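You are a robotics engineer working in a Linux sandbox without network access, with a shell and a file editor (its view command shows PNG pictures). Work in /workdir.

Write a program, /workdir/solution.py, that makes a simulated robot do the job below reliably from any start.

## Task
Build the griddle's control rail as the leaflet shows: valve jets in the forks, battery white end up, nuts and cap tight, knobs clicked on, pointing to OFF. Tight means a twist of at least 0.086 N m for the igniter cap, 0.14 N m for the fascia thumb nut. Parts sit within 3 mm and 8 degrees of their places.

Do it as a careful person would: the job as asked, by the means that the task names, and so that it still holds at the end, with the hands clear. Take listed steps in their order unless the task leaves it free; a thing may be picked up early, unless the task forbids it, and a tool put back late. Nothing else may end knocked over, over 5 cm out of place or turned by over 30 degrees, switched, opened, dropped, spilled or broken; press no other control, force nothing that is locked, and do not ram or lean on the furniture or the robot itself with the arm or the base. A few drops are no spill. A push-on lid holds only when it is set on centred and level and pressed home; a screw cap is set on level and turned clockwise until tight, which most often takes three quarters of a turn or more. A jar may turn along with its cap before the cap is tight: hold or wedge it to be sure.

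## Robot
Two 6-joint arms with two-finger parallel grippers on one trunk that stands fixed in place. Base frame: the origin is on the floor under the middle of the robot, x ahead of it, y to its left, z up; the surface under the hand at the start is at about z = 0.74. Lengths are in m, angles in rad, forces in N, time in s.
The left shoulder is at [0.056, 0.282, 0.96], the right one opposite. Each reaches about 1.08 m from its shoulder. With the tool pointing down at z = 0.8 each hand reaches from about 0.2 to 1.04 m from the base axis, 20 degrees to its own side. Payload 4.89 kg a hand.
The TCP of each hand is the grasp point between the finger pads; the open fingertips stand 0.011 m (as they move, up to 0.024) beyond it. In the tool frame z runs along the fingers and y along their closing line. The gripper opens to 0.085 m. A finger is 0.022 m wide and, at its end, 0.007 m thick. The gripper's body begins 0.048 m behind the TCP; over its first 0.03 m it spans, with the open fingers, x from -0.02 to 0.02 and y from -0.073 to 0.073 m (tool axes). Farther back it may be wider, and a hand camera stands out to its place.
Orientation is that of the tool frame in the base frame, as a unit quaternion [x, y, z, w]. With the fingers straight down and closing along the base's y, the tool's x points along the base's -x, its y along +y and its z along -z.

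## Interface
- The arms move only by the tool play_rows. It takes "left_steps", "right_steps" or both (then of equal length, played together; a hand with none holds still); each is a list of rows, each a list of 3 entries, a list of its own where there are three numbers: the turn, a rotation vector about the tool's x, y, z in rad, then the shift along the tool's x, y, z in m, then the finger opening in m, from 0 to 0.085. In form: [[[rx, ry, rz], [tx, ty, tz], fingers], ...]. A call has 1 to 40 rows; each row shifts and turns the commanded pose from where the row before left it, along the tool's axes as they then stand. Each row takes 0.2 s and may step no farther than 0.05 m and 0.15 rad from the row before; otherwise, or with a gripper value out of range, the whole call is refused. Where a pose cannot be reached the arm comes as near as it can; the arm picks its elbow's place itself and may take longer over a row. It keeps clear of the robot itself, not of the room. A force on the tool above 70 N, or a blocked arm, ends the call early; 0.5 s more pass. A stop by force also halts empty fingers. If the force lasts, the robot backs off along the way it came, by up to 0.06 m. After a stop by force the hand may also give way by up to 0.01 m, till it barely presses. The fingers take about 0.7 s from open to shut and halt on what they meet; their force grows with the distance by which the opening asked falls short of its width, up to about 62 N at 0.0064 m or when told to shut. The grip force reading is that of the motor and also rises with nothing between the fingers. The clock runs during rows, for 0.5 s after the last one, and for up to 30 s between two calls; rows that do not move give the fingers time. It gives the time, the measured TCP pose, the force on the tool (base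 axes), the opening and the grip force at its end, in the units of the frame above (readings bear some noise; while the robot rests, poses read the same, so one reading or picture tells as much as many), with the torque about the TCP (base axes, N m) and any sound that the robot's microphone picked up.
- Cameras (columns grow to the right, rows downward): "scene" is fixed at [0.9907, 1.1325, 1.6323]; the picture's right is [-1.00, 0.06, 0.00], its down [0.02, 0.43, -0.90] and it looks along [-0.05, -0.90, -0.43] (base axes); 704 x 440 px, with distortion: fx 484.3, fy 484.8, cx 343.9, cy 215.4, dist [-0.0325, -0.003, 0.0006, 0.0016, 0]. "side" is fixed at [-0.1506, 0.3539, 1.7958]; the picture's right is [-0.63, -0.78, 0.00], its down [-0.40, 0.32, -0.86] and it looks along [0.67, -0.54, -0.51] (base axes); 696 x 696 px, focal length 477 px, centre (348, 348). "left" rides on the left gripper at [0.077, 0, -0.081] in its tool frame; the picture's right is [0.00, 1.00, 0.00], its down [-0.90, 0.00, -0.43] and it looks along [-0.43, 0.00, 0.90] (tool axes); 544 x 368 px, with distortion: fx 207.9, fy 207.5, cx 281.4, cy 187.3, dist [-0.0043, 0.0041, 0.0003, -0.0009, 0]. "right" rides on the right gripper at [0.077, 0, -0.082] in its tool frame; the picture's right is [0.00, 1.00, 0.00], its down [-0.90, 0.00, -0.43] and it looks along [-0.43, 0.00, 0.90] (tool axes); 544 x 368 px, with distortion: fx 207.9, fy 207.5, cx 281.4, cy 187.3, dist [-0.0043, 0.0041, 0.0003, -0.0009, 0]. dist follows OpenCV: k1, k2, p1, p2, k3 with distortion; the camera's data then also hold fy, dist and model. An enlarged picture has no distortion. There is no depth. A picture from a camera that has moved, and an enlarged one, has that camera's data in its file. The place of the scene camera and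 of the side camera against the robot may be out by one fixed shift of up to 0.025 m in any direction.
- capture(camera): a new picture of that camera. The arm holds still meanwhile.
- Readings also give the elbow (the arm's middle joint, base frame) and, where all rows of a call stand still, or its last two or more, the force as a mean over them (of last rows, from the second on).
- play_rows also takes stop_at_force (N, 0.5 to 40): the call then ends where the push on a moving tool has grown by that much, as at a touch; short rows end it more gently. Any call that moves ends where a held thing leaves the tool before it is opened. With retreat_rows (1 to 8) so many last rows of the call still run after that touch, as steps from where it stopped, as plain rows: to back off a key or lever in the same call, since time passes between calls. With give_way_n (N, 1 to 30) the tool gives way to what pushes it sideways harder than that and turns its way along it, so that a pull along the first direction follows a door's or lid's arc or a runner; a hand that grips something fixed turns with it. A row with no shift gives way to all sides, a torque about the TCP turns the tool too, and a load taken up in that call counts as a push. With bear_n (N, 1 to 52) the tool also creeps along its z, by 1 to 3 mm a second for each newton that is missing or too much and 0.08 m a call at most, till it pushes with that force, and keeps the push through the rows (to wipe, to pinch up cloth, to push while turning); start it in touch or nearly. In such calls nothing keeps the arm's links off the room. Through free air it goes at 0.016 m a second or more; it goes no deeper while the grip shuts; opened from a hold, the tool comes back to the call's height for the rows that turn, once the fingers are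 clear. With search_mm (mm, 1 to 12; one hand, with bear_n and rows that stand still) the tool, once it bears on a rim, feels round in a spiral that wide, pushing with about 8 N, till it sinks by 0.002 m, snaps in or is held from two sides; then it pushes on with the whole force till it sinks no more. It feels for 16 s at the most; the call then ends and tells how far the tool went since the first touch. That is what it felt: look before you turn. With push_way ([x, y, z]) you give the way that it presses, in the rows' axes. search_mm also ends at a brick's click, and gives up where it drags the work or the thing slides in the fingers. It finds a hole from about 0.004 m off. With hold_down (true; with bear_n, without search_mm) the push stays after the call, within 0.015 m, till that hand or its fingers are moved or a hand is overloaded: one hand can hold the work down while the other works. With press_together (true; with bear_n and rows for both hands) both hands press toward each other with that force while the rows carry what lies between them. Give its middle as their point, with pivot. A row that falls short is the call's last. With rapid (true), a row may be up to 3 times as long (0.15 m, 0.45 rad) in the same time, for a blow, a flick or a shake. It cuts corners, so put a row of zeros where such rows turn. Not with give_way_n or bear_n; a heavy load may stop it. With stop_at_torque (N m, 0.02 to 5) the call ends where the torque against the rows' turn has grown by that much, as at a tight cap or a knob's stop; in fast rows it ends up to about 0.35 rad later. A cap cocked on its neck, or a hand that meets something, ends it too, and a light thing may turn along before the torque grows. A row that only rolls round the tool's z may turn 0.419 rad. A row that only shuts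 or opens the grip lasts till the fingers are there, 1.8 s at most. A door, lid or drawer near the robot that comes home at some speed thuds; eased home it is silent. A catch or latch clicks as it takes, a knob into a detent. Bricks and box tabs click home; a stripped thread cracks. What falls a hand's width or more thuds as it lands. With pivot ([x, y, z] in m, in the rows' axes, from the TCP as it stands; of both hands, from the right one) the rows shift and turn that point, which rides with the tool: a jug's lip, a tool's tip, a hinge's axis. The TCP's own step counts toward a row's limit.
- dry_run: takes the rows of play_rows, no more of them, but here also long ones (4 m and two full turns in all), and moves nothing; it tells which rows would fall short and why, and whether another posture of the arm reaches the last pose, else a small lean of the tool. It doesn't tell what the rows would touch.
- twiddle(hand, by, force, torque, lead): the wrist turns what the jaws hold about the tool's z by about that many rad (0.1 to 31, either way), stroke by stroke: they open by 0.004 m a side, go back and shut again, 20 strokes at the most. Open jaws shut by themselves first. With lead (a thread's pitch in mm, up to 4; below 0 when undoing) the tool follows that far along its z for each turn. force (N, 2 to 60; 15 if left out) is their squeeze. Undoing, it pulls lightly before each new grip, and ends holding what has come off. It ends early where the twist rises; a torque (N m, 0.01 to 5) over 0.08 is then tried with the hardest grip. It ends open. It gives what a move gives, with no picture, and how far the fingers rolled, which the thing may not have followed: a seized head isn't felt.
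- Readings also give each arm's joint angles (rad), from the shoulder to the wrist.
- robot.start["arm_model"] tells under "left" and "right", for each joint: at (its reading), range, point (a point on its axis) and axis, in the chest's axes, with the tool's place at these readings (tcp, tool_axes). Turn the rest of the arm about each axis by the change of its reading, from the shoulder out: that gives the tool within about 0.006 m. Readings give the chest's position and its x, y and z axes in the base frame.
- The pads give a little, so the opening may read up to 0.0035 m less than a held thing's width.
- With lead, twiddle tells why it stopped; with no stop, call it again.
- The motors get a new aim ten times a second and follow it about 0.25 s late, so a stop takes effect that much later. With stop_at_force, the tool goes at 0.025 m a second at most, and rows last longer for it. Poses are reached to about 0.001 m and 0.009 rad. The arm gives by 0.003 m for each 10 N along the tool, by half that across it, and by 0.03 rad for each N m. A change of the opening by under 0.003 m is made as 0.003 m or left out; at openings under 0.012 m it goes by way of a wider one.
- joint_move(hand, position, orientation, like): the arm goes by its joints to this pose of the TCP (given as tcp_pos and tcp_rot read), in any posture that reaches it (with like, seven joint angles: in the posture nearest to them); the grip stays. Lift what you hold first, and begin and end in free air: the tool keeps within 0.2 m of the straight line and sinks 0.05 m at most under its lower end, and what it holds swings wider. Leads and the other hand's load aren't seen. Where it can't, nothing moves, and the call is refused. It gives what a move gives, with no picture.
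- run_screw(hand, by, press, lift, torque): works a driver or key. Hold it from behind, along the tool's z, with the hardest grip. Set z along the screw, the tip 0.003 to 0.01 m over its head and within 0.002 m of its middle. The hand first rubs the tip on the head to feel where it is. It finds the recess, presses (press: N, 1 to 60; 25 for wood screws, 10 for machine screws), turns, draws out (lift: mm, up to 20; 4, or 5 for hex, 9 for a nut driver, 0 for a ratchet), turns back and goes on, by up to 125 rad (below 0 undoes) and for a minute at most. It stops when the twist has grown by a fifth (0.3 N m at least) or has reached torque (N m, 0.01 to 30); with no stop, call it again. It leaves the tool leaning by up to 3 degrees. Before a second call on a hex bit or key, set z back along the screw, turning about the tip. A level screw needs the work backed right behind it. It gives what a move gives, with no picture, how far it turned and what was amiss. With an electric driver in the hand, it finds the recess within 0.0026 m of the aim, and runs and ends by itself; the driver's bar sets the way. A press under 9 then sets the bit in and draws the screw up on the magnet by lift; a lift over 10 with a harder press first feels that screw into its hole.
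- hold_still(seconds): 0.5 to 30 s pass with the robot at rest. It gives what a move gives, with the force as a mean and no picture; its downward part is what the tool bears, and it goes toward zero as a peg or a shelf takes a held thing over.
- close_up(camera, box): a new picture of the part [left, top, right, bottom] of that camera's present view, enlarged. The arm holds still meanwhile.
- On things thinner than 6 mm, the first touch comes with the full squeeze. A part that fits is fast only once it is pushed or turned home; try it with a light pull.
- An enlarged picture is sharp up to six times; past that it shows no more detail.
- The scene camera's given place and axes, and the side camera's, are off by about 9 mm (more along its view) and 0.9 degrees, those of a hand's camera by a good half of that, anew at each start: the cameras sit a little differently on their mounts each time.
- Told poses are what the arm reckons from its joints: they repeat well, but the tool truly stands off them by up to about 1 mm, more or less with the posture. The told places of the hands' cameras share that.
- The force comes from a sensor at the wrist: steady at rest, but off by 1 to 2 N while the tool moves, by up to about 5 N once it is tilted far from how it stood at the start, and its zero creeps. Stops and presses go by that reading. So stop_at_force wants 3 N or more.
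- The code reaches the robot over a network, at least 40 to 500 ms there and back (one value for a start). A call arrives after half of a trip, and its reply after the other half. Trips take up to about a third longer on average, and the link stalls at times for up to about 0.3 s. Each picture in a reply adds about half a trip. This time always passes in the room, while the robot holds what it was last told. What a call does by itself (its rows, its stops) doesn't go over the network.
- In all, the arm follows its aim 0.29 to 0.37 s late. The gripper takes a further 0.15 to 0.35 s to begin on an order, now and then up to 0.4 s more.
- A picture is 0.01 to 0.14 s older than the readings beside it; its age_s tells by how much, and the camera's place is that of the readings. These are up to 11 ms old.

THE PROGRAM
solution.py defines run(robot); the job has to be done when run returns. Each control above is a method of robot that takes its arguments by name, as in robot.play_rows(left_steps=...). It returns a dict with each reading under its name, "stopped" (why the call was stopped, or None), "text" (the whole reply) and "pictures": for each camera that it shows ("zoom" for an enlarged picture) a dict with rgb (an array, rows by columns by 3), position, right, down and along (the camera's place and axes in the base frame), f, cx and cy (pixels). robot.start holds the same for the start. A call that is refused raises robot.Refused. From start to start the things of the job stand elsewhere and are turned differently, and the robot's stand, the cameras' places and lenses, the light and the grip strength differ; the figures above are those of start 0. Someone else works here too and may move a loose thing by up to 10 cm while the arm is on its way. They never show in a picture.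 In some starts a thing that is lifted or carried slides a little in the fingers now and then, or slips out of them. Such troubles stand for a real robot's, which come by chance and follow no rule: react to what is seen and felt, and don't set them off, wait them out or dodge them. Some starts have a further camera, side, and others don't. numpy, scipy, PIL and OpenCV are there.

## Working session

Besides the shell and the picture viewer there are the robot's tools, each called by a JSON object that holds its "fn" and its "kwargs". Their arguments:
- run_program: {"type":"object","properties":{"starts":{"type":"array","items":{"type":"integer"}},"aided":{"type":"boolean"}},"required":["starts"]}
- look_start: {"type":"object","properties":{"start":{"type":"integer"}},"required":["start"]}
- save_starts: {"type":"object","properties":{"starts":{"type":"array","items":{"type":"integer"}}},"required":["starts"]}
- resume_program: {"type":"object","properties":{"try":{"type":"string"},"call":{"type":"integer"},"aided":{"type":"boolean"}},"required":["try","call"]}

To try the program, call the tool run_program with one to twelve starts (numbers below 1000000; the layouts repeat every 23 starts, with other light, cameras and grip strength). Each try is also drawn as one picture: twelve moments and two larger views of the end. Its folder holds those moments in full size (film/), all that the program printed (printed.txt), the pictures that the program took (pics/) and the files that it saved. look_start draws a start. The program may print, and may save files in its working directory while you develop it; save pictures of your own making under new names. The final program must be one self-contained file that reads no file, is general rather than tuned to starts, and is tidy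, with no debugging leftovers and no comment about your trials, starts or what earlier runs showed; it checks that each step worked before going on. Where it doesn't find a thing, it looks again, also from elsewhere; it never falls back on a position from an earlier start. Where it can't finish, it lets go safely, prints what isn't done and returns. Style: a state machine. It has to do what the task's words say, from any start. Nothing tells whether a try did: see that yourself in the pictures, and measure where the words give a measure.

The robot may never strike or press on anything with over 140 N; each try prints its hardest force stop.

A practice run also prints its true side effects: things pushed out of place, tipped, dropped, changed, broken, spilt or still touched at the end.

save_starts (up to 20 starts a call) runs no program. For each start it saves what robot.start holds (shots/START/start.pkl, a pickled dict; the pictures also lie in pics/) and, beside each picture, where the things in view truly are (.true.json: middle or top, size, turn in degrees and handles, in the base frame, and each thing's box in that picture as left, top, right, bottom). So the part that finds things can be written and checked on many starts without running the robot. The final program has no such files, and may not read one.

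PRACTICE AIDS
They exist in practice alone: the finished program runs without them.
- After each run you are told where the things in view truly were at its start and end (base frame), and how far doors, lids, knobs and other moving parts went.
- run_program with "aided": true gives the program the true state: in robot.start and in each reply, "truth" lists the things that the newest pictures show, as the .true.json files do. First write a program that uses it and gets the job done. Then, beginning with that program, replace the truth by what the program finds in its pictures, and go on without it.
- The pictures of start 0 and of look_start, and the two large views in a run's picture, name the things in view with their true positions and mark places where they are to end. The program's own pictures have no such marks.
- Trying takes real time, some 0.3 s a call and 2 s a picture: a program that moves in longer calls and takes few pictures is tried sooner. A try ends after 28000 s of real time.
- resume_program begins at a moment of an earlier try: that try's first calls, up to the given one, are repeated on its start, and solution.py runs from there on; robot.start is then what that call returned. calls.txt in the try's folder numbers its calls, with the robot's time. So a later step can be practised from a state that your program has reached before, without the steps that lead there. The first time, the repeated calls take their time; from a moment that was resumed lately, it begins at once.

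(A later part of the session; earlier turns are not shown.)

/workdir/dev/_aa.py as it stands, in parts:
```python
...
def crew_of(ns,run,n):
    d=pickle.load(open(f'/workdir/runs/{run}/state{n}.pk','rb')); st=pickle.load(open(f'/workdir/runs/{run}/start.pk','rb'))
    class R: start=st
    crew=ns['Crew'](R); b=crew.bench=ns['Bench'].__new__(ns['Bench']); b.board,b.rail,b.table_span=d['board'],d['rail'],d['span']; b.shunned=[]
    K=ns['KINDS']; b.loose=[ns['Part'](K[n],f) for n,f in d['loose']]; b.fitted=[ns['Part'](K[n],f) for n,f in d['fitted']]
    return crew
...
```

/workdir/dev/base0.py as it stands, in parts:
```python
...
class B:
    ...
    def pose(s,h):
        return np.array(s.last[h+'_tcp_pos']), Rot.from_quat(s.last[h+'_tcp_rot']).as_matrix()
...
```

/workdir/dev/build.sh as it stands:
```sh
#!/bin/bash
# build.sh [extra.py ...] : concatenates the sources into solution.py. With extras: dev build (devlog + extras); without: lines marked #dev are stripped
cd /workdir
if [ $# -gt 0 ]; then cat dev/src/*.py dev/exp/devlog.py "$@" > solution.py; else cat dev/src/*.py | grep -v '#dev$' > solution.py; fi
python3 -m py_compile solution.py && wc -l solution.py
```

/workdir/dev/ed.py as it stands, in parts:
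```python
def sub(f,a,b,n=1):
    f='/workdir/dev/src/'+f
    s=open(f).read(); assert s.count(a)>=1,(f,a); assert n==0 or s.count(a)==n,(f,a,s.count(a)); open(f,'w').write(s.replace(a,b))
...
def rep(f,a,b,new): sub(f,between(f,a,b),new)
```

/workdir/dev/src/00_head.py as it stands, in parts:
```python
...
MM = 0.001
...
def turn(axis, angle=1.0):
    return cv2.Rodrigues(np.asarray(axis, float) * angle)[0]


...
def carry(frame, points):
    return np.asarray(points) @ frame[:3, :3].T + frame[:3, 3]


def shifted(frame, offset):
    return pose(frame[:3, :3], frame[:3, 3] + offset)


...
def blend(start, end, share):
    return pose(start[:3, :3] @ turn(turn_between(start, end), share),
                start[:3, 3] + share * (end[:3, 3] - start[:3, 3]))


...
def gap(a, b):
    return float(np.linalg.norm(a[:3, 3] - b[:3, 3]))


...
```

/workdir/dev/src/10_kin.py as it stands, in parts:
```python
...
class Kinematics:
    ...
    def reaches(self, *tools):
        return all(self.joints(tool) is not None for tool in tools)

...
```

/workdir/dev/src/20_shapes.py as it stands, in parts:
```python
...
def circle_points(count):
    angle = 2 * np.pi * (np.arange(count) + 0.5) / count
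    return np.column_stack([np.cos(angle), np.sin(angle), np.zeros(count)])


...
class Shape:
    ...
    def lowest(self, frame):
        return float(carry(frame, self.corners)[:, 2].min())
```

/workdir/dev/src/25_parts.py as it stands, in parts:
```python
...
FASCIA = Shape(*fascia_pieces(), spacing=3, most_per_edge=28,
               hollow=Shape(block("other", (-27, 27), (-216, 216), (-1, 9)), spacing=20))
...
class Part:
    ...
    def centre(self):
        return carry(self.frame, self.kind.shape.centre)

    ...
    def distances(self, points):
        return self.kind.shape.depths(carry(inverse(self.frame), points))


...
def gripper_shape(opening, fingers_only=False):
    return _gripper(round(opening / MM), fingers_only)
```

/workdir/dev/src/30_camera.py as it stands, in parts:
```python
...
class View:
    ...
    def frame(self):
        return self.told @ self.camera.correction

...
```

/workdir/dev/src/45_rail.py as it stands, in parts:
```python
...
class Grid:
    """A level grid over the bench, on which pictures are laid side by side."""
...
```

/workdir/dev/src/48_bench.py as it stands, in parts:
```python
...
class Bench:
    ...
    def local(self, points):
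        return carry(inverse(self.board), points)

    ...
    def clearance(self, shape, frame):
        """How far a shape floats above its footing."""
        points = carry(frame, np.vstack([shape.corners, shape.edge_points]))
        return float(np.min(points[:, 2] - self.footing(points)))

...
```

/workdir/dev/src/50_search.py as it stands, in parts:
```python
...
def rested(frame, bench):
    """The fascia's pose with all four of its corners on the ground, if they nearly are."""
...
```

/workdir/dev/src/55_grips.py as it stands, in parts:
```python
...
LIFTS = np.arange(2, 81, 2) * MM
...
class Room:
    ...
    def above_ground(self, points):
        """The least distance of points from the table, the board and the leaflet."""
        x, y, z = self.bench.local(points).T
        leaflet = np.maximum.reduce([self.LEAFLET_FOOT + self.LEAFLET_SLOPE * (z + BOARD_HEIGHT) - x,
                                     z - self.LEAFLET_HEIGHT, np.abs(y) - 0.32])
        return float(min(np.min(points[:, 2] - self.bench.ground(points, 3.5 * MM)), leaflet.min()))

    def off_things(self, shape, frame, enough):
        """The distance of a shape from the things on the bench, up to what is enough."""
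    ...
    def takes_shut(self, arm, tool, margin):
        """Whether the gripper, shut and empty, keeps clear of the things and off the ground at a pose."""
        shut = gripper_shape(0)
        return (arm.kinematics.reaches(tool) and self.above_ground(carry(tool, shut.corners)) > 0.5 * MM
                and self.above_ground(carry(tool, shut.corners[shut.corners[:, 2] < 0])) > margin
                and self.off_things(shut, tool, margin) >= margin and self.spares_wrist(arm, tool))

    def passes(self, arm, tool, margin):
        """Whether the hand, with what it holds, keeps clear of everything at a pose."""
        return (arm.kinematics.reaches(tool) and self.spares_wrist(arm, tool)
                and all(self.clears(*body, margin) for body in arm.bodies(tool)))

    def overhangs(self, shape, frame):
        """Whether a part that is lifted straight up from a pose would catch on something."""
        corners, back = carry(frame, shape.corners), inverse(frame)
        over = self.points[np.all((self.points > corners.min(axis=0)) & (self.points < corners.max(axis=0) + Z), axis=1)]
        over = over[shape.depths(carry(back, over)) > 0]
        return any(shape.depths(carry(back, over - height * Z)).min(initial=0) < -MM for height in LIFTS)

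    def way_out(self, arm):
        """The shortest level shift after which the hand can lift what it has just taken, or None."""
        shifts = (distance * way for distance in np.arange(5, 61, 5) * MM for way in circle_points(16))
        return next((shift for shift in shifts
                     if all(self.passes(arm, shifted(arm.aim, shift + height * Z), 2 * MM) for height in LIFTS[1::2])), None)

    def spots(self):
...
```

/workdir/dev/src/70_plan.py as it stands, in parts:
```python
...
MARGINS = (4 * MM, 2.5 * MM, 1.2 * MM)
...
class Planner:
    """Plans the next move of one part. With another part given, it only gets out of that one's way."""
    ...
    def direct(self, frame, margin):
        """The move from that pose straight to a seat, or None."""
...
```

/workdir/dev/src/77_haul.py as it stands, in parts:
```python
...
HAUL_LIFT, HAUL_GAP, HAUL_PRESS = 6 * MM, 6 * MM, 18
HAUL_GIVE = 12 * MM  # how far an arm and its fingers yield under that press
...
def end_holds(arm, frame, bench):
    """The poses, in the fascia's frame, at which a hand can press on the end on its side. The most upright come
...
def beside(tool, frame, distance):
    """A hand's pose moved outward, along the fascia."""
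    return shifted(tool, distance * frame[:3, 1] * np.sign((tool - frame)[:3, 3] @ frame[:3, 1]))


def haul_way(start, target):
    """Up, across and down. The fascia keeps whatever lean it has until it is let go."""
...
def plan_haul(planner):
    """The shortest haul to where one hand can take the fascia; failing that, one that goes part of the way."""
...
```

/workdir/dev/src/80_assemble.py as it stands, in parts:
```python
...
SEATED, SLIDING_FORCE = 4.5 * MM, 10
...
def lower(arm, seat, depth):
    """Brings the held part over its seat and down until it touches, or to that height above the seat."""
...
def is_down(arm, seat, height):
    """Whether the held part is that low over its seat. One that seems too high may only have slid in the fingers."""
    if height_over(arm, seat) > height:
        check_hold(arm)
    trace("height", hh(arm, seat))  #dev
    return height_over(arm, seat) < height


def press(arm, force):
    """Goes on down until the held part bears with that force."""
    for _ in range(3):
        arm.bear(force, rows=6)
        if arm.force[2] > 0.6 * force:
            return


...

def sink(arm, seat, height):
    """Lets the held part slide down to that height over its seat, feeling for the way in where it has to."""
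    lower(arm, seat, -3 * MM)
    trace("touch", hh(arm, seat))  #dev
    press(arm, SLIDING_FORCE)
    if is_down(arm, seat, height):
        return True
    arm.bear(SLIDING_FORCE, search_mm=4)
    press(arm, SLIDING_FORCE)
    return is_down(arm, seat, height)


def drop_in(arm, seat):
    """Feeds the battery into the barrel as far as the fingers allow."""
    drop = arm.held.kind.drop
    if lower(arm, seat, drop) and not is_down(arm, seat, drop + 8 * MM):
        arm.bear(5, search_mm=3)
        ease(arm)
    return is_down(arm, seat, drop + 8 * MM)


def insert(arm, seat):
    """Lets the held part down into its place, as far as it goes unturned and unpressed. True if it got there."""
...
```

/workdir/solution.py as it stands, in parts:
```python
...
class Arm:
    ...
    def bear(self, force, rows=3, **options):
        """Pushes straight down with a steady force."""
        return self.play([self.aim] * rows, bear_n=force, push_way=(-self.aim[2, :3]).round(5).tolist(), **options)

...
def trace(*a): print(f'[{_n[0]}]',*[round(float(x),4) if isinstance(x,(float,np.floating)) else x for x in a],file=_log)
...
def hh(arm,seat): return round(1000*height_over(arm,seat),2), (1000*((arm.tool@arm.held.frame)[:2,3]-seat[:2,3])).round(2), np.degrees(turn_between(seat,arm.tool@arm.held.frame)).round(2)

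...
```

```bash
cd /workdir/dev; cat > _ac.py <<'EOF'
import sys
sys.argv=['x','none']
exec(open('_aa.py').read().split("if sys.argv")[0])
crew=crew_of(globals(),'052_start221',5); b=crew.bench
p=[p for p in b.loose if p.kind.name=='fascia'][0]
print(p.frame.round(4), b.level, FASCIA.lowest(p.frame), b.clearance(*p.body), b.local(p.centre))
for q in b.loose: print(q.kind.name,q.centre.round(3), p.distances(q.centre[None]).round(3))
pl=Planner(crew,p)
print('over',pl.room.overhangs(*p.body))
for arm in crew.arms:
    hs=end_holds(arm,p.frame,b)
    print(arm.hand,len(hs),[ (pl.room.takes_shut(arm,p.frame@h,MARGINS[1]), arm.kinematics.reaches(p.frame@h)) for h in hs][:30])
print(plan_haul(pl))
p.frame=rested(p.frame,b); print(p.frame.round(4))
print(plan_haul(Planner(crew,p)))
EOF
OMP_NUM_THREADS=1 timeout 500 python3 _ac.py; grep -n "def rested" -A22 src/*.py; grep -n "def find_fascia" -A45 src/50_search.py
```

```text
[[-0.9939 -0.1092 -0.0115  0.9297]
 [ 0.1092 -0.994   0.001   0.0138]
 [-0.0116 -0.0002  0.9999  0.7537]
 [ 0.      0.      0.      1.    ]] 0.7523842125531714 0.7532692689149513 0.0008850563617798235 [ 0.1336 -0.0209  0.0067]
fascia [0.93  0.014 0.759] [-0.005]
knob [ 0.667 -0.252  0.763] [0.203]
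cap [ 0.628 -0.037  0.755] [0.265]
knob [ 0.942 -0.242  0.763] [0.038]
knob [ 0.897 -0.356  0.763] [0.156]
knob [ 0.751 -0.416  0.755] [0.232]
nut [ 0.691 -0.149  0.76 ] [0.19]
battery [0.613 0.005 0.766] [0.285]
nut [0.636 0.024 0.751] [0.264]
over False
left 96 [(True, True), (True, True), (True, True), (True, True), (True, True), (True, True), (True, True), (True, True), (True, True), (True, True), (True, True), (True, True), (True, True), (True, True), (True, True), (True, True), (True, True), (True, True), (True, True), (True, True), (True, True), (True, True), (True, True), (True, True), (True, True), (True, True), (True, True), (True, True), (True, True), (True, True)]
right 96 [(True, True), (True, True), (True, True), (True, True), (True, True), (True, True), (True, True), (True, True), (True, True), (True, True), (True, True), (True, True), (True, True), (True, True), (True, True), (True, True), (True, True), (True, True), (True, True), (True, True), (True, True), (True, True), (True, True), (True, True), (True, True), (True, True), (False, True), (True, True), (True, True), (True, True)]
None
[[-0.9939 -0.1092 -0.0115  0.9297]
 [ 0.1092 -0.994   0.001   0.0138]
 [-0.0116 -0.0002  0.9999  0.7537]
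 [ 0.      0.      0.      1.    ]]
None
src/50_search.py:273:def rested(frame, bench):
src/50_search.py-274-    """The fascia's pose with all four of its corners on the ground, if they nearly are."""
src/50_search.py-275-    corners = carry(frame, FASCIA.corners[np.abs(FASCIA.corners[:, 2]) < MM])
src/50_search.py-276-    feet = np.column_stack([corners[:, :2], bench.ground(corners, -2 * MM)])
src/50_search.py-277-    if np.abs(feet - corners).max() > 5 * MM:
src/50_search.py-278-        return frame
src/50_search.py-279-    rotation = Rotation.align_vectors(feet - feet.mean(axis=0), corners - corners.mean(axis=0))[0].as_matrix()
src/50_search.py-280-    return pose(rotation, feet.mean(axis=0)) @ pose(None, -corners.mean(axis=0)) @ frame
src/50_search.py-281-
src/50_search.py-282-
src/50_search.py-283-def find_fascia(views, bench, heights, others):
src/50_search.py-284-    """The fascia, with its face at about one of those heights over the board, or None.
src/50_search.py-285-
src/50_search.py-286-    It is found by its long green face with the four pale dials.
src/50_search.py-287-    """
src/50_search.py-288-    def pattern(x, y):
src/50_search.py-289-        return 1.5 * (within(x, y, FASCIA_SPAN) & (off_sockets(x, y) > 0.028)) - 0.5 * within(x, y, FASCIA_SPAN, 0.016)
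src/50_search.py-290-
src/50_search.py-291-    sage, green, found = MATERIALS.index("sage"), [], []
src/50_search.py-292-    for view in views:
src/50_search.py-293-        alike = likeness(colours_of(cv2.pyrDown(view.balanced())))
src/50_search.py-294-        green.append(np.clip(alike[sage] - np.delete(alike, sage, 0).max(axis=0) + 0.5, 0, 1))
src/50_search.py-295-    for height in heights:
283:def find_fascia(views, bench, heights, others):
284-    """The fascia, with its face at about one of those heights over the board, or None.
285-
286-    It is found by its long green face with the four pale dials.
287-    """
288-    def pattern(x, y):
289-        return 1.5 * (within(x, y, FASCIA_SPAN) & (off_sockets(x, y) > 0.028)) - 0.5 * within(x, y, FASCIA_SPAN, 0.016)
290-
291-    sage, green, found = MATERIALS.index("sage"), [], []
292-    for view in views:
293-        alike = likeness(colours_of(cv2.pyrDown(view.balanced())))
294-        green.append(np.clip(alike[sage] - np.delete(alike, sage, 0).max(axis=0) + 0.5, 0, 1))
295-    for height in heights:
296-        grid = Grid(shifted(bench.board, height * Z), (-0.3, 0.32), (-0.8, 0.75), 0.004)
297-        found.append(grid.best_fit(grid.mosaic(views, green), pattern, 0.24, np.radians(np.arange(-90, 90, 1.5))))
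298-    trace("fascia matches", [round(match, 2) for match, _ in found])  #dev
299-    fits = [fit(FASCIA, shifted(frame, (drop - FASCIA_TOP) * Z) @ pose(turn(Y, roll)), views,
300-                slack(0.1, 0.05, 0.01, 0.004), (8, 6, 4, 3, 2, 1.5, 1), others=others)
301-            for match, frame in found if match > 0.15
302-            for drop, roll in ((0.005, 0), (-0.007, 0), (0, 0.2), (0, -0.2))]
303-    best = max((Part(KINDS["fascia"], frame, edge_support(FASCIA, frame, views, others)) for frame in fits),
304-               key=lambda part: part.score, default=None)
305-    if best is None or best.score < 0.35:
306-        return None
307-    best.frame = rested(right_way_round(best.frame, views), bench)
308-    return best
309-
310-
311-def still_there(part, charts, bench):
312-    """Whether the charts that show a part's place still show the part."""
313-    shape, frame = part.body
314-    others = bench.bodies(without=[part])
315-    points = carry(frame, shape.face_points[::7])
316-    charts = [chart for chart in charts if chart.view.shows(points, others=others).mean() > 0.3]
317-    if not charts:
318-        return True
319-    views = [chart.view for chart in charts]
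320-    found = Part(part.kind, fit(shape, frame, views, slack(0.01, 0.03, 0.002, 0.001), (2, 1.5, 1), np.eye(3), others))
321-    trace("still there", describe(part), verdict(found, charts, bench, others))  #dev
322-    return verdict(found, charts, bench, others) > FAIR_SCORE
323-
324-
325-def track_assembly(bench, views, point, freedom, reaches, others=()):
326-    """Follows the rail, with what is on it, to where the views show it. Returns its motion."""
327-    motion = displacement(bench.assembly(), pose(None, point), views, freedom, reaches, others)
328-    support = joint_support(moved(bench.assembly(), motion), views, others)
```

```bash
cd /workdir/dev; cat >> _ac.py <<'EOF'
room,start,bench=pl.room,p.frame,b
def is_free(frame): return room.off_things(FASCIA, frame, 6 * MM) >= 6 * MM
def bears(arm, hold, frame, margin):
    return (room.takes_shut(arm, frame @ hold, margin) and arm.kinematics.reaches(beside(frame @ hold, frame, -HAUL_GIVE)))
def comes(arm, hold, frame, margin, distance=HAUL_GAP):
    tool = beside(frame @ hold, frame, distance)
    return room.takes_shut(arm, tool, margin) and room.takes_shut(arm, shifted(tool, 0.05 * Z), margin)
holds = [[hold for hold in end_holds(arm, start, bench) if bears(arm, hold, start, MARGINS[1]) and comes(arm, hold, start, MARGINS[1])] for arm in crew.arms]
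print([len(h) for h in holds])
rotation = bench.rail[:3, :3] @ turn(Z, np.pi * (start[1, 1] < 0))
places = Grid(bench.board, (0.087, 0.145), (-0.3, 0.3), 0.01).points[:, ::2].reshape(-1, 3)
targets = [pose(rotation, place) for place in places if is_free(pose(rotation, place))]
ready = [t for t in sorted(targets, key=lambda t: gap(t, start)) if all(pl.direct(shifted(t, o), MARGINS[0]) for o in (0.004 * X, -0.004 * X))]
print(len(targets),len(ready))
for t in ready[:6]:
    _, lifted, across, end = haul_way(start, t)
    frames = [end] + [blend(lifted, across, share) for share in np.linspace(1, 0, 6)]
    print(t[:3,3].round(3),[is_free(f) for f in frames])
    for arm,ch in zip(crew.arms,holds):
        print('  ',arm.hand,sum(comes(arm,h,end,MARGINS[0],2*HAUL_GAP) for h in ch),[sum(bears(arm,h,f,MARGINS[0]) for h in ch) for f in frames], [round(1000*room.above_ground(carry(end@h,gripper_shape(0).corners)),2) for h in ch[:6]])
EOF
OMP_NUM_THREADS=1 timeout 500 python3 _ac.py | tail -22
```

```text
 [ 0.      0.      0.      1.    ]]
None
[55, 55]
103 67
[0.903 0.015 0.752] [True, True, True, True, True, True, True]
   left 0 [0, 32, 35, 38, 45, 49, 53] [0.32, 0.32, 0.32, 0.32, 0.33, 0.33]
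   right 0 [0, 44, 46, 51, 55, 55, 55] [0.32, 0.32, 0.32, 0.32, 0.33, 0.33]
[0.903 0.035 0.752] [True, True, True, True, True, True, True]
   left 0 [0, 35, 38, 42, 45, 49, 53] [0.32, 0.32, 0.32, 0.32, 0.33, 0.33]
   right 0 [0, 41, 48, 52, 54, 54, 55] [0.32, 0.32, 0.32, 0.32, 0.33, 0.33]
[0.893 0.015 0.752] [True, True, True, True, True, True, True]
   left 0 [0, 24, 32, 37, 44, 48, 53] [0.32, 0.32, 0.32, 0.32, 0.33, 0.33]
   right 0 [0, 43, 46, 50, 55, 55, 55] [0.32, 0.32, 0.32, 0.32, 0.33, 0.33]
[ 0.893 -0.005  0.752] [True, True, True, True, True, True, True]
   left 0 [0, 18, 30, 36, 41, 48, 53] [0.32, 0.32, 0.32, 0.32, 0.33, 0.33]
   right 0 [0, 42, 44, 47, 53, 55, 55] [0.32, 0.32, 0.32, 0.32, 0.33, 0.33]
[0.893 0.035 0.752] [True, True, True, True, True, True, True]
   left 0 [0, 32, 35, 40, 44, 49, 53] [0.32, 0.32, 0.32, 0.32, 0.33, 0.33]
   right 0 [0, 38, 44, 49, 53, 54, 55] [0.32, 0.32, 0.32, 0.32, 0.33, 0.33]
[0.913 0.055 0.752] [True, True, True, True, True, True, True]
   left 0 [0, 46, 45, 46, 48, 52, 53] [0.32, 0.32, 0.32, 0.32, 0.33, 0.33]
   right 0 [0, 44, 47, 49, 50, 53, 55] [0.32, 0.32, 0.32, 0.32, 0.33, 0.33]
```

```bash
cd /workdir/dev; cat > /tmp/e.py <<'EOF'
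import sys; sys.path.insert(0,'/workdir/dev')
from ed import *
sub('50_search.py','''    """The fascia's pose with all four of its corners on the ground, if they nearly are."""''',
'''    """The fascia's pose with all four of its corners on the ground, or else its lowest point, if they nearly are."""''')
sub('50_search.py','''    if np.abs(feet - corners).max() > 5 * MM:
        return frame
''','''    if np.abs(feet - corners).max() > 5 * MM:
        clearance = bench.clearance(FASCIA, frame)
        return shifted(frame, -clearance * Z) if abs(clearance) < 2 * MM else frame
''')
rep('80_assemble.py','def sink(','def drop_in','''def sink(arm, seat, height):
    """Lets the held part slide down to that height over its seat, feeling for the way in for as long as that helps."""
    lower(arm, seat, -3 * MM)
    trace("touch", hh(arm, seat))  #dev
    press(arm, SLIDING_FORCE)
    level = np.inf
    while not is_down(arm, seat, height):
        if arm.tool[2, 3] > level - 3 * MM:
            return False
        level = arm.tool[2, 3]
        arm.bear(SLIDING_FORCE, search_mm=4)
        press(arm, SLIDING_FORCE)
    return True


''')
sub('55_grips.py','''        over = self.points[np.all((self.points > corners.min(axis=0)) & (self.points < corners.max(axis=0) + Z), axis=1)]
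''','''        low, high = corners.min(axis=0), corners.max(axis=0) + Z
        over = self.points[np.all((self.points > low) & (self.points < high), axis=1)]
''')
sub('55_grips.py','''        shifts = (distance * way for distance in np.arange(5, 61, 5) * MM for way in circle_points(16))
        return next((shift for shift in shifts
                     if all(self.passes(arm, shifted(arm.aim, shift + height * Z), 2 * MM) for height in LIFTS[1::2])), None)
''','''        for distance, way in itertools.product(np.arange(5, 61, 5) * MM, circle_points(16)):
            if all(self.passes(arm, shifted(arm.aim, distance * way + height * Z), 2 * MM) for height in LIFTS[1::2]):
                return distance * way
        return None
''')
EOF
python3 /tmp/e.py && ./build.sh && python3 lint.py; awk 'length>120' ../solution.py | head; OMP_NUM_THREADS=1 timeout 500 python3 _ac.py 2>&1 | sed -n '/^None\|^Haul/p' | cut -c1-80; cat src/10_kin.py src/15_materials.py src/20_shapes.py src/30_camera.py
```

```text
2893 solution.py
unused arg click_home _seat
undefined []
None
Haul(part=Part(kind=Kind(name='fascia', shape=<lib.Shape object at 0x7f0a346d2d5


# --------------------------------------------------------------------------
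# Kinematics
# --------------------------------------------------------------------------

class Kinematics:
    """Closed-form joint angles of one arm, in the posture family it starts in."""

    JOINTS = [0, 1, 3, 4, 5, 6]
    MARGINS = np.array([0.1, 0.1, 0.17, 0.1, 0.1, 0.06])

    def __init__(self, start, hand):
        model = start["arm_model"][hand]
        chest = pose(np.array(start["chest axes"]).T, start["chest position"])
        self.points = carry(chest, model["point"])[self.JOINTS]
        self.axes = np.array([unit(chest[:3, :3] @ model["axis"][j]) for j in self.JOINTS])
        self.zero = np.array(model["at"])[self.JOINTS]
        self.range = np.array(model["range"])[self.JOINTS]
        self.tool = chest[:3, :3] @ np.array(model["tool_axes"]).T
        self.base, self.normal, self.wrist_axis = self.points[0], self.axes[1], self.axes[4]
        self.ahead = unit(np.cross(self.normal, Z))
        tcp = carry(chest, model["tcp"])
        self.length = (tcp - self.points[4]) @ self.tool[:, 2]
        wrist = tcp - self.length * self.tool[:, 2]
        self.aside = (wrist - self.base) @ self.normal
        self.overhang = (wrist - self.points[3]) @ self.wrist_axis
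        self.handedness = np.sign(np.cross(self.normal, self.tool[:, 2]) @ self.wrist_axis)
        self.upper = self._flat(self.points[2] - self.points[1])
        self.fore = self._flat(self.points[3] - self.points[2])

    def _flat(self, vector):
        return complex(vector @ self.ahead, vector[2])

    def _wrist(self, position, direction):
        """All joints but the last, and the tool's axes with the last one at its reference."""
        reach = position - self.length * direction - self.base
        radius = np.hypot(reach[0], reach[1])
        if radius < 2 * abs(self.aside):
            return None
        pan = wrap(np.arctan2(reach[1], reach[0]) - np.arcsin(self.aside / radius)
                   - np.arctan2(self.ahead[1], self.ahead[0]))
        back = turn(Z, -pan)
        reach, direction = back @ reach, back @ direction
        axis = self.handedness * np.cross(self.normal, direction)
        if np.linalg.norm(axis) < 0.25:
            return None
        axis = unit(axis)
        span = self._flat(self.base + reach - self.overhang * axis - self.points[1])
        upper, fore = abs(self.upper), abs(self.fore)
        cosine = (abs(span) ** 2 - upper ** 2 - fore ** 2) / (2 * upper * fore)
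        if abs(cosine) >= 1:
            return None
        bend = np.arccos(cosine)
        lift = np.angle(self.upper / span * (upper + fore * np.exp(-1j * bend)))
        elbow = bend - np.angle(self.upper / self.fore)
        pitch = angle_about(self.normal, self.wrist_axis, axis)
        pitched = turn(self.normal, pitch) @ self.tool
        yaw = angle_about(axis, pitched[:, 2], direction)
        changes = [pan * self.axes[0, 2], lift, elbow,
                   (pitch - lift - elbow) * (self.axes[3] @ self.normal), yaw, 0.0]
        return self.zero + changes, back.T @ turn(axis, yaw) @ pitched

    def joints(self, tool):
        """The joint angles for a tool pose, or None where it is out of reach."""
        found = self._wrist(tool[:3, 3], tool[:3, 2])
        if found is None:
            return None
        angles, axes = found
        sense = np.sign(self.axes[5] @ self.tool[:, 2])
        angles[5] = wrap(angles[5] + sense * angle_about(tool[:3, 2], axes[:, 0], tool[:3, 0]))
        inside = (angles > self.range[:, 0] + self.MARGINS) & (angles < self.range[:, 1] - self.MARGINS)
        return angles if inside.all() else None

    def reaches(self, *tools):
        return all(self.joints(tool) is not None for tool in tools)

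    def knuckles(self, tool):
        """The middles of the three wrist joints at a pose within reach."""
        normal = turn(self.axes[0], self._wrist(tool[:3, 3], tool[:3, 2])[0][0] - self.zero[0]) @ self.normal
        last = tool[:3, 3] - self.length * tool[:3, 2]
        middle = last - self.overhang * unit(self.handedness * np.cross(normal, tool[:3, 2]))
        return np.array([last, middle, middle - self.aside * normal])

    def roll(self, tool):
        """The last joint's angle for a pose, which may lie a little out of reach."""
        _, axes = self.drawn_in(tool[:3, 3], tool[:3, 2])
        sense = np.sign(self.axes[5] @ self.tool[:, 2])
        return wrap(self.zero[5] + sense * angle_about(tool[:3, 2], axes[:, 0], tool[:3, 0]))

    def drawn_in(self, position, direction):
        """The nearest place toward the shoulder that the arm reaches, with the tool's reference axes."""
        inward = unit((self.base - position) * [1, 1, 0])
        for distance in np.arange(0, 0.4, 0.003):
            found = self._wrist(position + distance * inward, direction)
            if found is not None and found[0][2] > self.range[2, 0] + self.MARGINS[2]:
                return position + distance * inward, found[1]
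        raise Setback("a pose on the way is out of reach")

    def rolled(self, position, direction, roll):
        """The reachable pose at or near a place, with the last joint at the given angle."""
        position, axes = self.drawn_in(position, direction)
        sense = np.sign(self.axes[5] @ self.tool[:, 2])
        return pose(turn(direction, sense * (roll - self.zero[5])) @ axes, position)


# --------------------------------------------------------------------------
# Materials. A colour is (log red/green, log blue/green, log lightness) beside the grey of the board;
# each material has one or more shades, given as a colour and its spread.
# --------------------------------------------------------------------------

SHADES = {
    "mat": [((0, 0, -0.03), (0.025, 0.025, 0.17)), ((0.01, 0, -0.45), (0.03, 0.03, 0.22))],
    "wood": [((0.22, -0.27, -0.1), (0.045, 0.05, 0.2)), ((0.24, -0.27, -0.5), (0.045, 0.05, 0.22))],
    "brass": [((0.28, -0.6, -0.72), (0.06, 0.1, 0.27)), ((0.16, -0.5, -0.1), (0.07, 0.14, 0.27)),
              ((0.03, -0.12, 0.4), (0.035, 0.12, 0.12))],
    "black": [((0.03, -0.02, -1.35), (0.045, 0.04, 0.35))],
    "red": [((1.15, -0.07, -0.5), (0.2, 0.06, 0.3))],
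    "brown": [((0.34, -0.16, -0.8), (0.05, 0.035, 0.22)), ((0.22, -0.09, -0.95), (0.05, 0.03, 0.35))],
    "green": [((-0.4, -0.35, -0.82), (0.16, 0.07, 0.22))],
    "white": [((0.05, -0.05, 0.28), (0.045, 0.045, 0.18))],
    "steel": [((0.02, 0, -0.12), (0.03, 0.03, 0.25)), ((0, 0.01, -0.6), (0.03, 0.03, 0.3))],
    "sage": [((-0.03, -0.18, 0.15), (0.04, 0.045, 0.2))],
    "beech": [((0.2, -0.28, 0.05), (0.06, 0.07, 0.25))],
    "other": [((0.2, -0.2, -0.4), (0.5, 0.4, 0.7))],
}
MATERIALS = list(SHADES)
BLACK_LEVEL, BOARD_GREY = 24, 150


def colours_of(rgb):
    tones = np.log(rgb.astype(np.float32) + BLACK_LEVEL)
    return np.stack([tones[..., 0] - tones[..., 1], tones[..., 2] - tones[..., 1],
                     tones.mean(axis=-1) - np.log(BOARD_GREY + BLACK_LEVEL)], axis=-1).astype(np.float32)


def likeness(colours):
    """The log likelihood of each material, along a new first axis."""
    def density(middle, spread):
        distance = np.sum(((colours - np.float32(middle)) / np.float32(spread)) ** 2, axis=-1)
        return (1 + distance / 5) ** -4 / np.float32(np.prod(spread))
    return np.log([sum(density(*shade) for shade in shades) / len(shades) + 0.05 for shades in SHADES.values()])


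# --------------------------------------------------------------------------
# Shapes: unions of convex solids, with points along their edges and on their faces
# --------------------------------------------------------------------------

def sphere_points(count):
    index = np.arange(count) + 0.5
    height, angle = 1 - 2 * index / count, np.pi * (1 + 5 ** 0.5) * index
    radius = np.sqrt(1 - height ** 2)
    return np.column_stack([radius * np.cos(angle), radius * np.sin(angle), height])


def ball(centre, radius):
    return centre + radius * sphere_points(60)


def circle_points(count):
    angle = 2 * np.pi * (np.arange(count) + 0.5) / count
    return np.column_stack([np.cos(angle), np.sin(angle), np.zeros(count)])


def along_line(a, b, spacing):
    count = max(1, int(round(np.linalg.norm(b - a) / spacing)))
    return a + np.outer((np.arange(count) + 0.5) / count, b - a)


@dataclass
class Solid:
    corners: np.ndarray
    material: str
    outlined: bool = True
    bevelled: bool = False  # a box whose bevels are too narrow to count as faces


@dataclass
class Mark:
    """Lines on a surface: the rim of a bore or the border of a colour."""
    points: np.ndarray
    tangents: np.ndarray
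    normals: np.ndarray


def lathe(material, *profile, at=(0, 0, 0), axis=Z, sides=24, outlined=True):
    """A round solid from (height, radius) pairs."""
    corners = np.vstack([radius * circle_points(sides) + height * Z for height, radius in profile])
    return Solid((corners @ swing(Z, axis).T + at) * MM, material, outlined)


def block(material, x, y, z, bevel=0.0, outlined=True):
    """A box from its three (low, high) spans."""
    middle, half = np.mean([x, y, z], axis=1), np.ptp([x, y, z], axis=1) / 2
    signs = np.array(list(itertools.product((-1, 1), repeat=3)))
    halves = [half - bevel * (1 - axis) for axis in np.eye(3)] if bevel else [half]
    return Solid(np.vstack([middle + signs * h for h in halves]) * MM, material, outlined, bevel > 0)


def rim(radius, at, facing=Z):
    """A circle on a level face."""
    outward = circle_points(max(16, int(3 * radius)))
    return Mark((radius * outward + at) * MM, np.cross(Z, outward), np.tile(facing, (len(outward), 1)))


def stroke(a, b):
    """A straight line on a level face."""
    a, b = np.array(a, float), np.array(b, float)
    points = along_line(a, b, 1.5)
    return Mark(points * MM, np.tile(unit(b - a), (len(points), 1)), np.tile(Z, (len(points), 1)))


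class Shape:
    SHRINK = 0.15 * MM

    def __init__(self, *pieces, spacing=1.5, most_per_edge=1000, hollow=None):
        self.solids = [p for p in pieces if isinstance(p, Solid)]
        planes, edges, faces = [], [], []
        for solid in self.solids:
            hull = ConvexHull(solid.corners)
            planes.append(np.unique(hull.equations.round(7), axis=0))
            faces += self._face_samples(solid, hull, spacing * MM)
            if solid.outlined:
                edges += self._edge_samples(hull, spacing * MM, most_per_edge)
        edges += [np.hstack([m.points, m.tangents, m.normals, m.normals, np.ones((len(m.points), 1))])
                  for m in pieces if isinstance(m, Mark)]
        self.planes = np.vstack(planes)
        self.firsts = np.cumsum([0] + [len(p) for p in planes[:-1]])
        self.corners = np.vstack([s.corners for s in self.solids])
        edges = np.vstack(edges + [np.empty((0, 13))])
        edges = edges[~(self.contains(edges[:, :3]) | (hollow.contains(edges[:, :3]) if hollow else False))]
        self.edge_points, self.tangents, self.sides_a, self.sides_b = np.split(edges[:, :12], 4, axis=1)
        self.creased = edges[:, 12] > 0
        faces = np.vstack(faces)
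        faces = faces[~self.contains(faces[:, :3] + 0.3 * MM * faces[:, 3:6])]
        self.face_points, self.face_normals, self.face_materials = faces[:, :3], faces[:, 3:6], faces[:, 6].astype(int)
        self.centre = self.face_points.mean(axis=0)
        self.radius = np.linalg.norm(self.corners - self.centre, axis=1).max()
        self._aspects = {}

    @staticmethod
    def _edge_samples(hull, spacing, most):
        samples = []
        for face, neighbours in enumerate(hull.neighbors):
            for corner, other in enumerate(neighbours):
                side_a, side_b = hull.equations[face, :3], hull.equations[other, :3]
                if other > face and side_a @ side_b < 0.99999:
                    a, b = hull.points[np.delete(hull.simplices[face], corner)]
                    points = along_line(a, b, max(spacing, np.linalg.norm(b - a) / most))
                    rest = np.concatenate([unit(b - a), side_a, side_b, [side_a @ side_b < 0.85]])
                    if np.linalg.norm(b - a) > 0.45 * spacing:
                        samples.append(np.hstack([points, np.tile(rest, (len(points), 1))]))
        return samples

    @staticmethod
    def _face_samples(solid, hull, spacing):
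        triangles = hull.points[hull.simplices]
        areas = np.linalg.norm(np.cross(triangles[:, 1] - triangles[:, 0], triangles[:, 2] - triangles[:, 0]), axis=1)
        if solid.bevelled:
            areas *= np.abs(hull.equations[:, :3]).max(axis=1) > 0.99
        count = int(areas.sum() / 2 / spacing ** 2) + 1
        index = np.arange(count)
        chosen = np.searchsorted(np.cumsum(areas) / areas.sum(), (index + 0.5) / count)
        root, share = np.sqrt(index * 0.7548777 % 1), index * 0.5698403 % 1
        weights = np.column_stack([1 - root, root * (1 - share), root * share])
        points = np.einsum("nk,nkd->nd", weights, triangles[chosen])
        return [np.column_stack([points, hull.equations[chosen, :3], np.full(count, MATERIALS.index(solid.material))])]

    def depths(self, points):
        """How far each point lies outside the nearest solid, by its planes; below zero inside."""
        heights = points @ self.planes[:, :3].T + self.planes[:, 3]
        return np.maximum.reduceat(heights, self.firsts, axis=1).min(axis=1) if len(points) else np.empty(0)

    def contains(self, points):
        return self.depths(points) < -self.SHRINK

    def hides(self, points, eye):
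        """Whether the line from each point to the eye passes through the shape."""
        hidden = np.zeros(len(points), bool)
        rays = eye - points
        nearest = np.clip(np.sum((self.centre - points) * rays, axis=1) / np.sum(rays ** 2, axis=1), 0, 1)
        near = np.linalg.norm(points + nearest[:, None] * rays - self.centre, axis=1) < self.radius
        if near.any():
            start = (points[near] @ self.planes[:, :3].T + self.planes[:, 3] + self.SHRINK).astype(np.float32)
            rate = (rays[near] @ self.planes[:, :3].T).astype(np.float32)
            rate[np.abs(rate) < 1e-9] = 1e-9
            crossing = -start / rate
            enter = np.maximum.reduceat(np.where(rate < 0, crossing, 0), self.firsts, axis=1)
            leave = np.minimum.reduceat(np.where(rate > 0, crossing, 1), self.firsts, axis=1)
            hidden[near] = (np.maximum(enter, 0) < np.minimum(leave, 1)).any(axis=1)
        return hidden

    def seen_edges(self, eye):
        """The edge samples that an eye, given in the shape's frame, sees, and which of them are outline."""
        rays = eye - self.edge_points
        front_a, front_b = np.sum(rays * self.sides_a, axis=1) > 0, np.sum(rays * self.sides_b, axis=1) > 0
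        outline = front_a != front_b
        index = np.flatnonzero(outline | (self.creased & front_a))
        index = index[~self.hides(self.edge_points[index], eye)]
        return index, outline[index]

    def seen_faces(self, eye, most=400):
        """Face samples that an eye sees, as dense as they would lie in its picture."""
        rays = eye - self.face_points
        facing = np.sum(rays * self.face_normals, axis=1) / np.linalg.norm(rays, axis=1)
        index = np.flatnonzero(facing > 0.15 + 0.85 * (np.arange(len(rays)) * 0.618034 % 1))
        index = index[::len(index) // most + 1]
        return index[~self.hides(self.face_points[index], eye)]

    def aspect(self, eye):
        """A thinned-out set of the edge and face samples seen from about that direction."""
        key = tuple(np.round(unit(eye - self.centre) * 7).astype(int))
        if key not in self._aspects:
            eye = self.centre + 0.19 * unit(np.array(key, float))
            edges, outline = self.seen_edges(eye)
            edges = np.concatenate([edges, edges[outline]])
            self._aspects[key] = edges[::len(edges) // 110 + 1], self.seen_faces(eye, 90)
        return self._aspects[key]

    def surround(self, frame, margin):
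        """Points that enclose the shape at a pose, with a margin."""
        return np.vstack([carry(frame, self.corners) + margin * way for way in (X, Y, Z, -X, -Y, -Z)])

    def lowest(self, frame):
        return float(carry(frame, self.corners)[:, 2].min())


# --------------------------------------------------------------------------
# Cameras
# --------------------------------------------------------------------------

def told_pose(picture):
    axes = np.array([picture["right"], picture["down"], picture["along"]], float).T
    return pose(Rotation.from_matrix(axes).as_matrix(), picture["position"])


class Camera:
    """A hand's camera, with the measured correction of its mount and the gains that undo its colour cast."""

    def __init__(self, picture, tool):
        self.mount = inverse(tool) @ told_pose(picture)
        self.correction, self.gains = np.eye(4), np.ones(3)
        self.focal, self.middle = picture["f"], np.array([picture["cx"], picture["cy"]])
        self.size = np.array(picture["rgb"].shape[1::-1])

    def box_round(self, tool, points):
        """The part of the camera's view that holds the points."""
        local = carry(inverse(tool @ self.mount @ self.correction), points)
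        pixels = np.clip(self.middle + self.focal * local[:, :2] / np.maximum(local[:, 2:], 0.02), 0, self.size)
        half = max(np.max(np.ptp(pixels, axis=0) / self.size), 1 / 6) * self.size / 2
        middle = np.clip((pixels.min(axis=0) + pixels.max(axis=0)) / 2, half, self.size - half)
        return np.round(np.concatenate([middle - half, middle + half])).astype(int).tolist()

    def tool_for(self, centre, distance, heading, slant, lean=0.0):
        """The tool pose from which the camera sees a point at that distance, heading and angle off the vertical."""
        rotation = turn(Z, heading) @ TOOL_DOWN @ turn(Y, -lean)
        sight = turn(Z, heading) @ [np.sin(slant), 0, -np.cos(slant)]
        return pose(rotation, centre - distance * sight - rotation @ self.mount[:3, 3])


class View:
    """One undistorted picture with the place it was taken from."""

    def __init__(self, picture, camera, opening):
        self.rgb = np.ascontiguousarray(picture["rgb"])
        self.camera, self.opening = camera, opening
        self.told = told_pose(picture)
        self.tool = self.told @ inverse(camera.mount)
        self.focal = float(picture["f"])
        self.middle = np.array([picture["cx"], picture["cy"]]) - 0.5
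        self.size = np.array(self.rgb.shape[1::-1])
        self.tones = cv2.GaussianBlur(np.log(self.rgb.astype(np.float32) + BLACK_LEVEL), (0, 0), 0.7)
        self.blockers = [(gripper_shape(opening, fingers_only=True), self.tool)]

    @property
    def frame(self):
        return self.told @ self.camera.correction

    @property
    def eye(self):
        return self.frame[:3, 3]

    def project(self, points):
        """Pixels and depths of points in the base frame."""
        local = carry(inverse(self.frame), points)
        depth = np.maximum(local[..., 2], 1e-3)
        return self.middle + self.focal * local[..., :2] / depth[..., None], depth

    def on_level(self, pixels, level):
        """Where the pixels' lines of sight meet a level plane."""
        pixels = np.asarray(pixels, float)
        rays = np.concatenate([(pixels - self.middle) / self.focal, np.ones(pixels.shape[:-1] + (1,))], axis=-1)
        rays = rays @ self.frame[:3, :3].T
        return self.eye + rays * (level - self.eye[2]) / np.minimum(rays[..., 2:], -1e-3)

    def shows(self, points, border=3, others=()):
        """Whether points lie in the picture and behind neither the gripper nor other things."""
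        pixels, _ = self.project(points)
        shown = np.all((pixels > border) & (pixels < self.size - 1 - border), axis=1)
        for shape, frame in [*self.blockers, *others]:
            back = inverse(frame)
            shown[shown] = ~shape.hides(carry(back, points[shown]), carry(back, self.eye))
        return shown

    def balanced(self):
        """The picture without colour cast, at an even exposure."""
        rgb = (self.rgb * self.camera.gains).astype(np.float32)
        return rgb * (BOARD_GREY / max(np.percentile(rgb[::3, ::3, 1], 65), 1.0))

    def outlines(self, things, zoom=1.0):
        """A mask of the pixels that shapes at their poses cover."""
        mask = np.zeros(np.round(self.size[::-1] * zoom).astype(int), np.uint8)
        for shape, frame in things:
            for solid in shape.solids:
                pixels, depth = self.project(carry(frame, solid.corners))
                if depth.min() > 0.01:
                    corners = np.clip((pixels + 0.5) * zoom - 0.5, -4000, 4000)
                    cv2.fillConvexPoly(mask, cv2.convexHull(np.round(corners * 4).astype(np.int32)), 1, shift=2)
        return mask

    @staticmethod
    def sample(image, pixels):
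        pixels = np.asarray(pixels, np.float32)
        grid = pixels if pixels.ndim == 3 else pixels[None]
        values = cv2.remap(image, grid[..., 0], grid[..., 1], cv2.INTER_LINEAR, borderMode=cv2.BORDER_REPLICATE)
        return values if pixels.ndim == 3 else values[0]
```

```bash
cd /workdir/dev; cp ../solution.py final_053.py; rm -rf src_053; cp -r src src_053; grep -c "trace\|#dev" ../solution.py
```

```text
1
```

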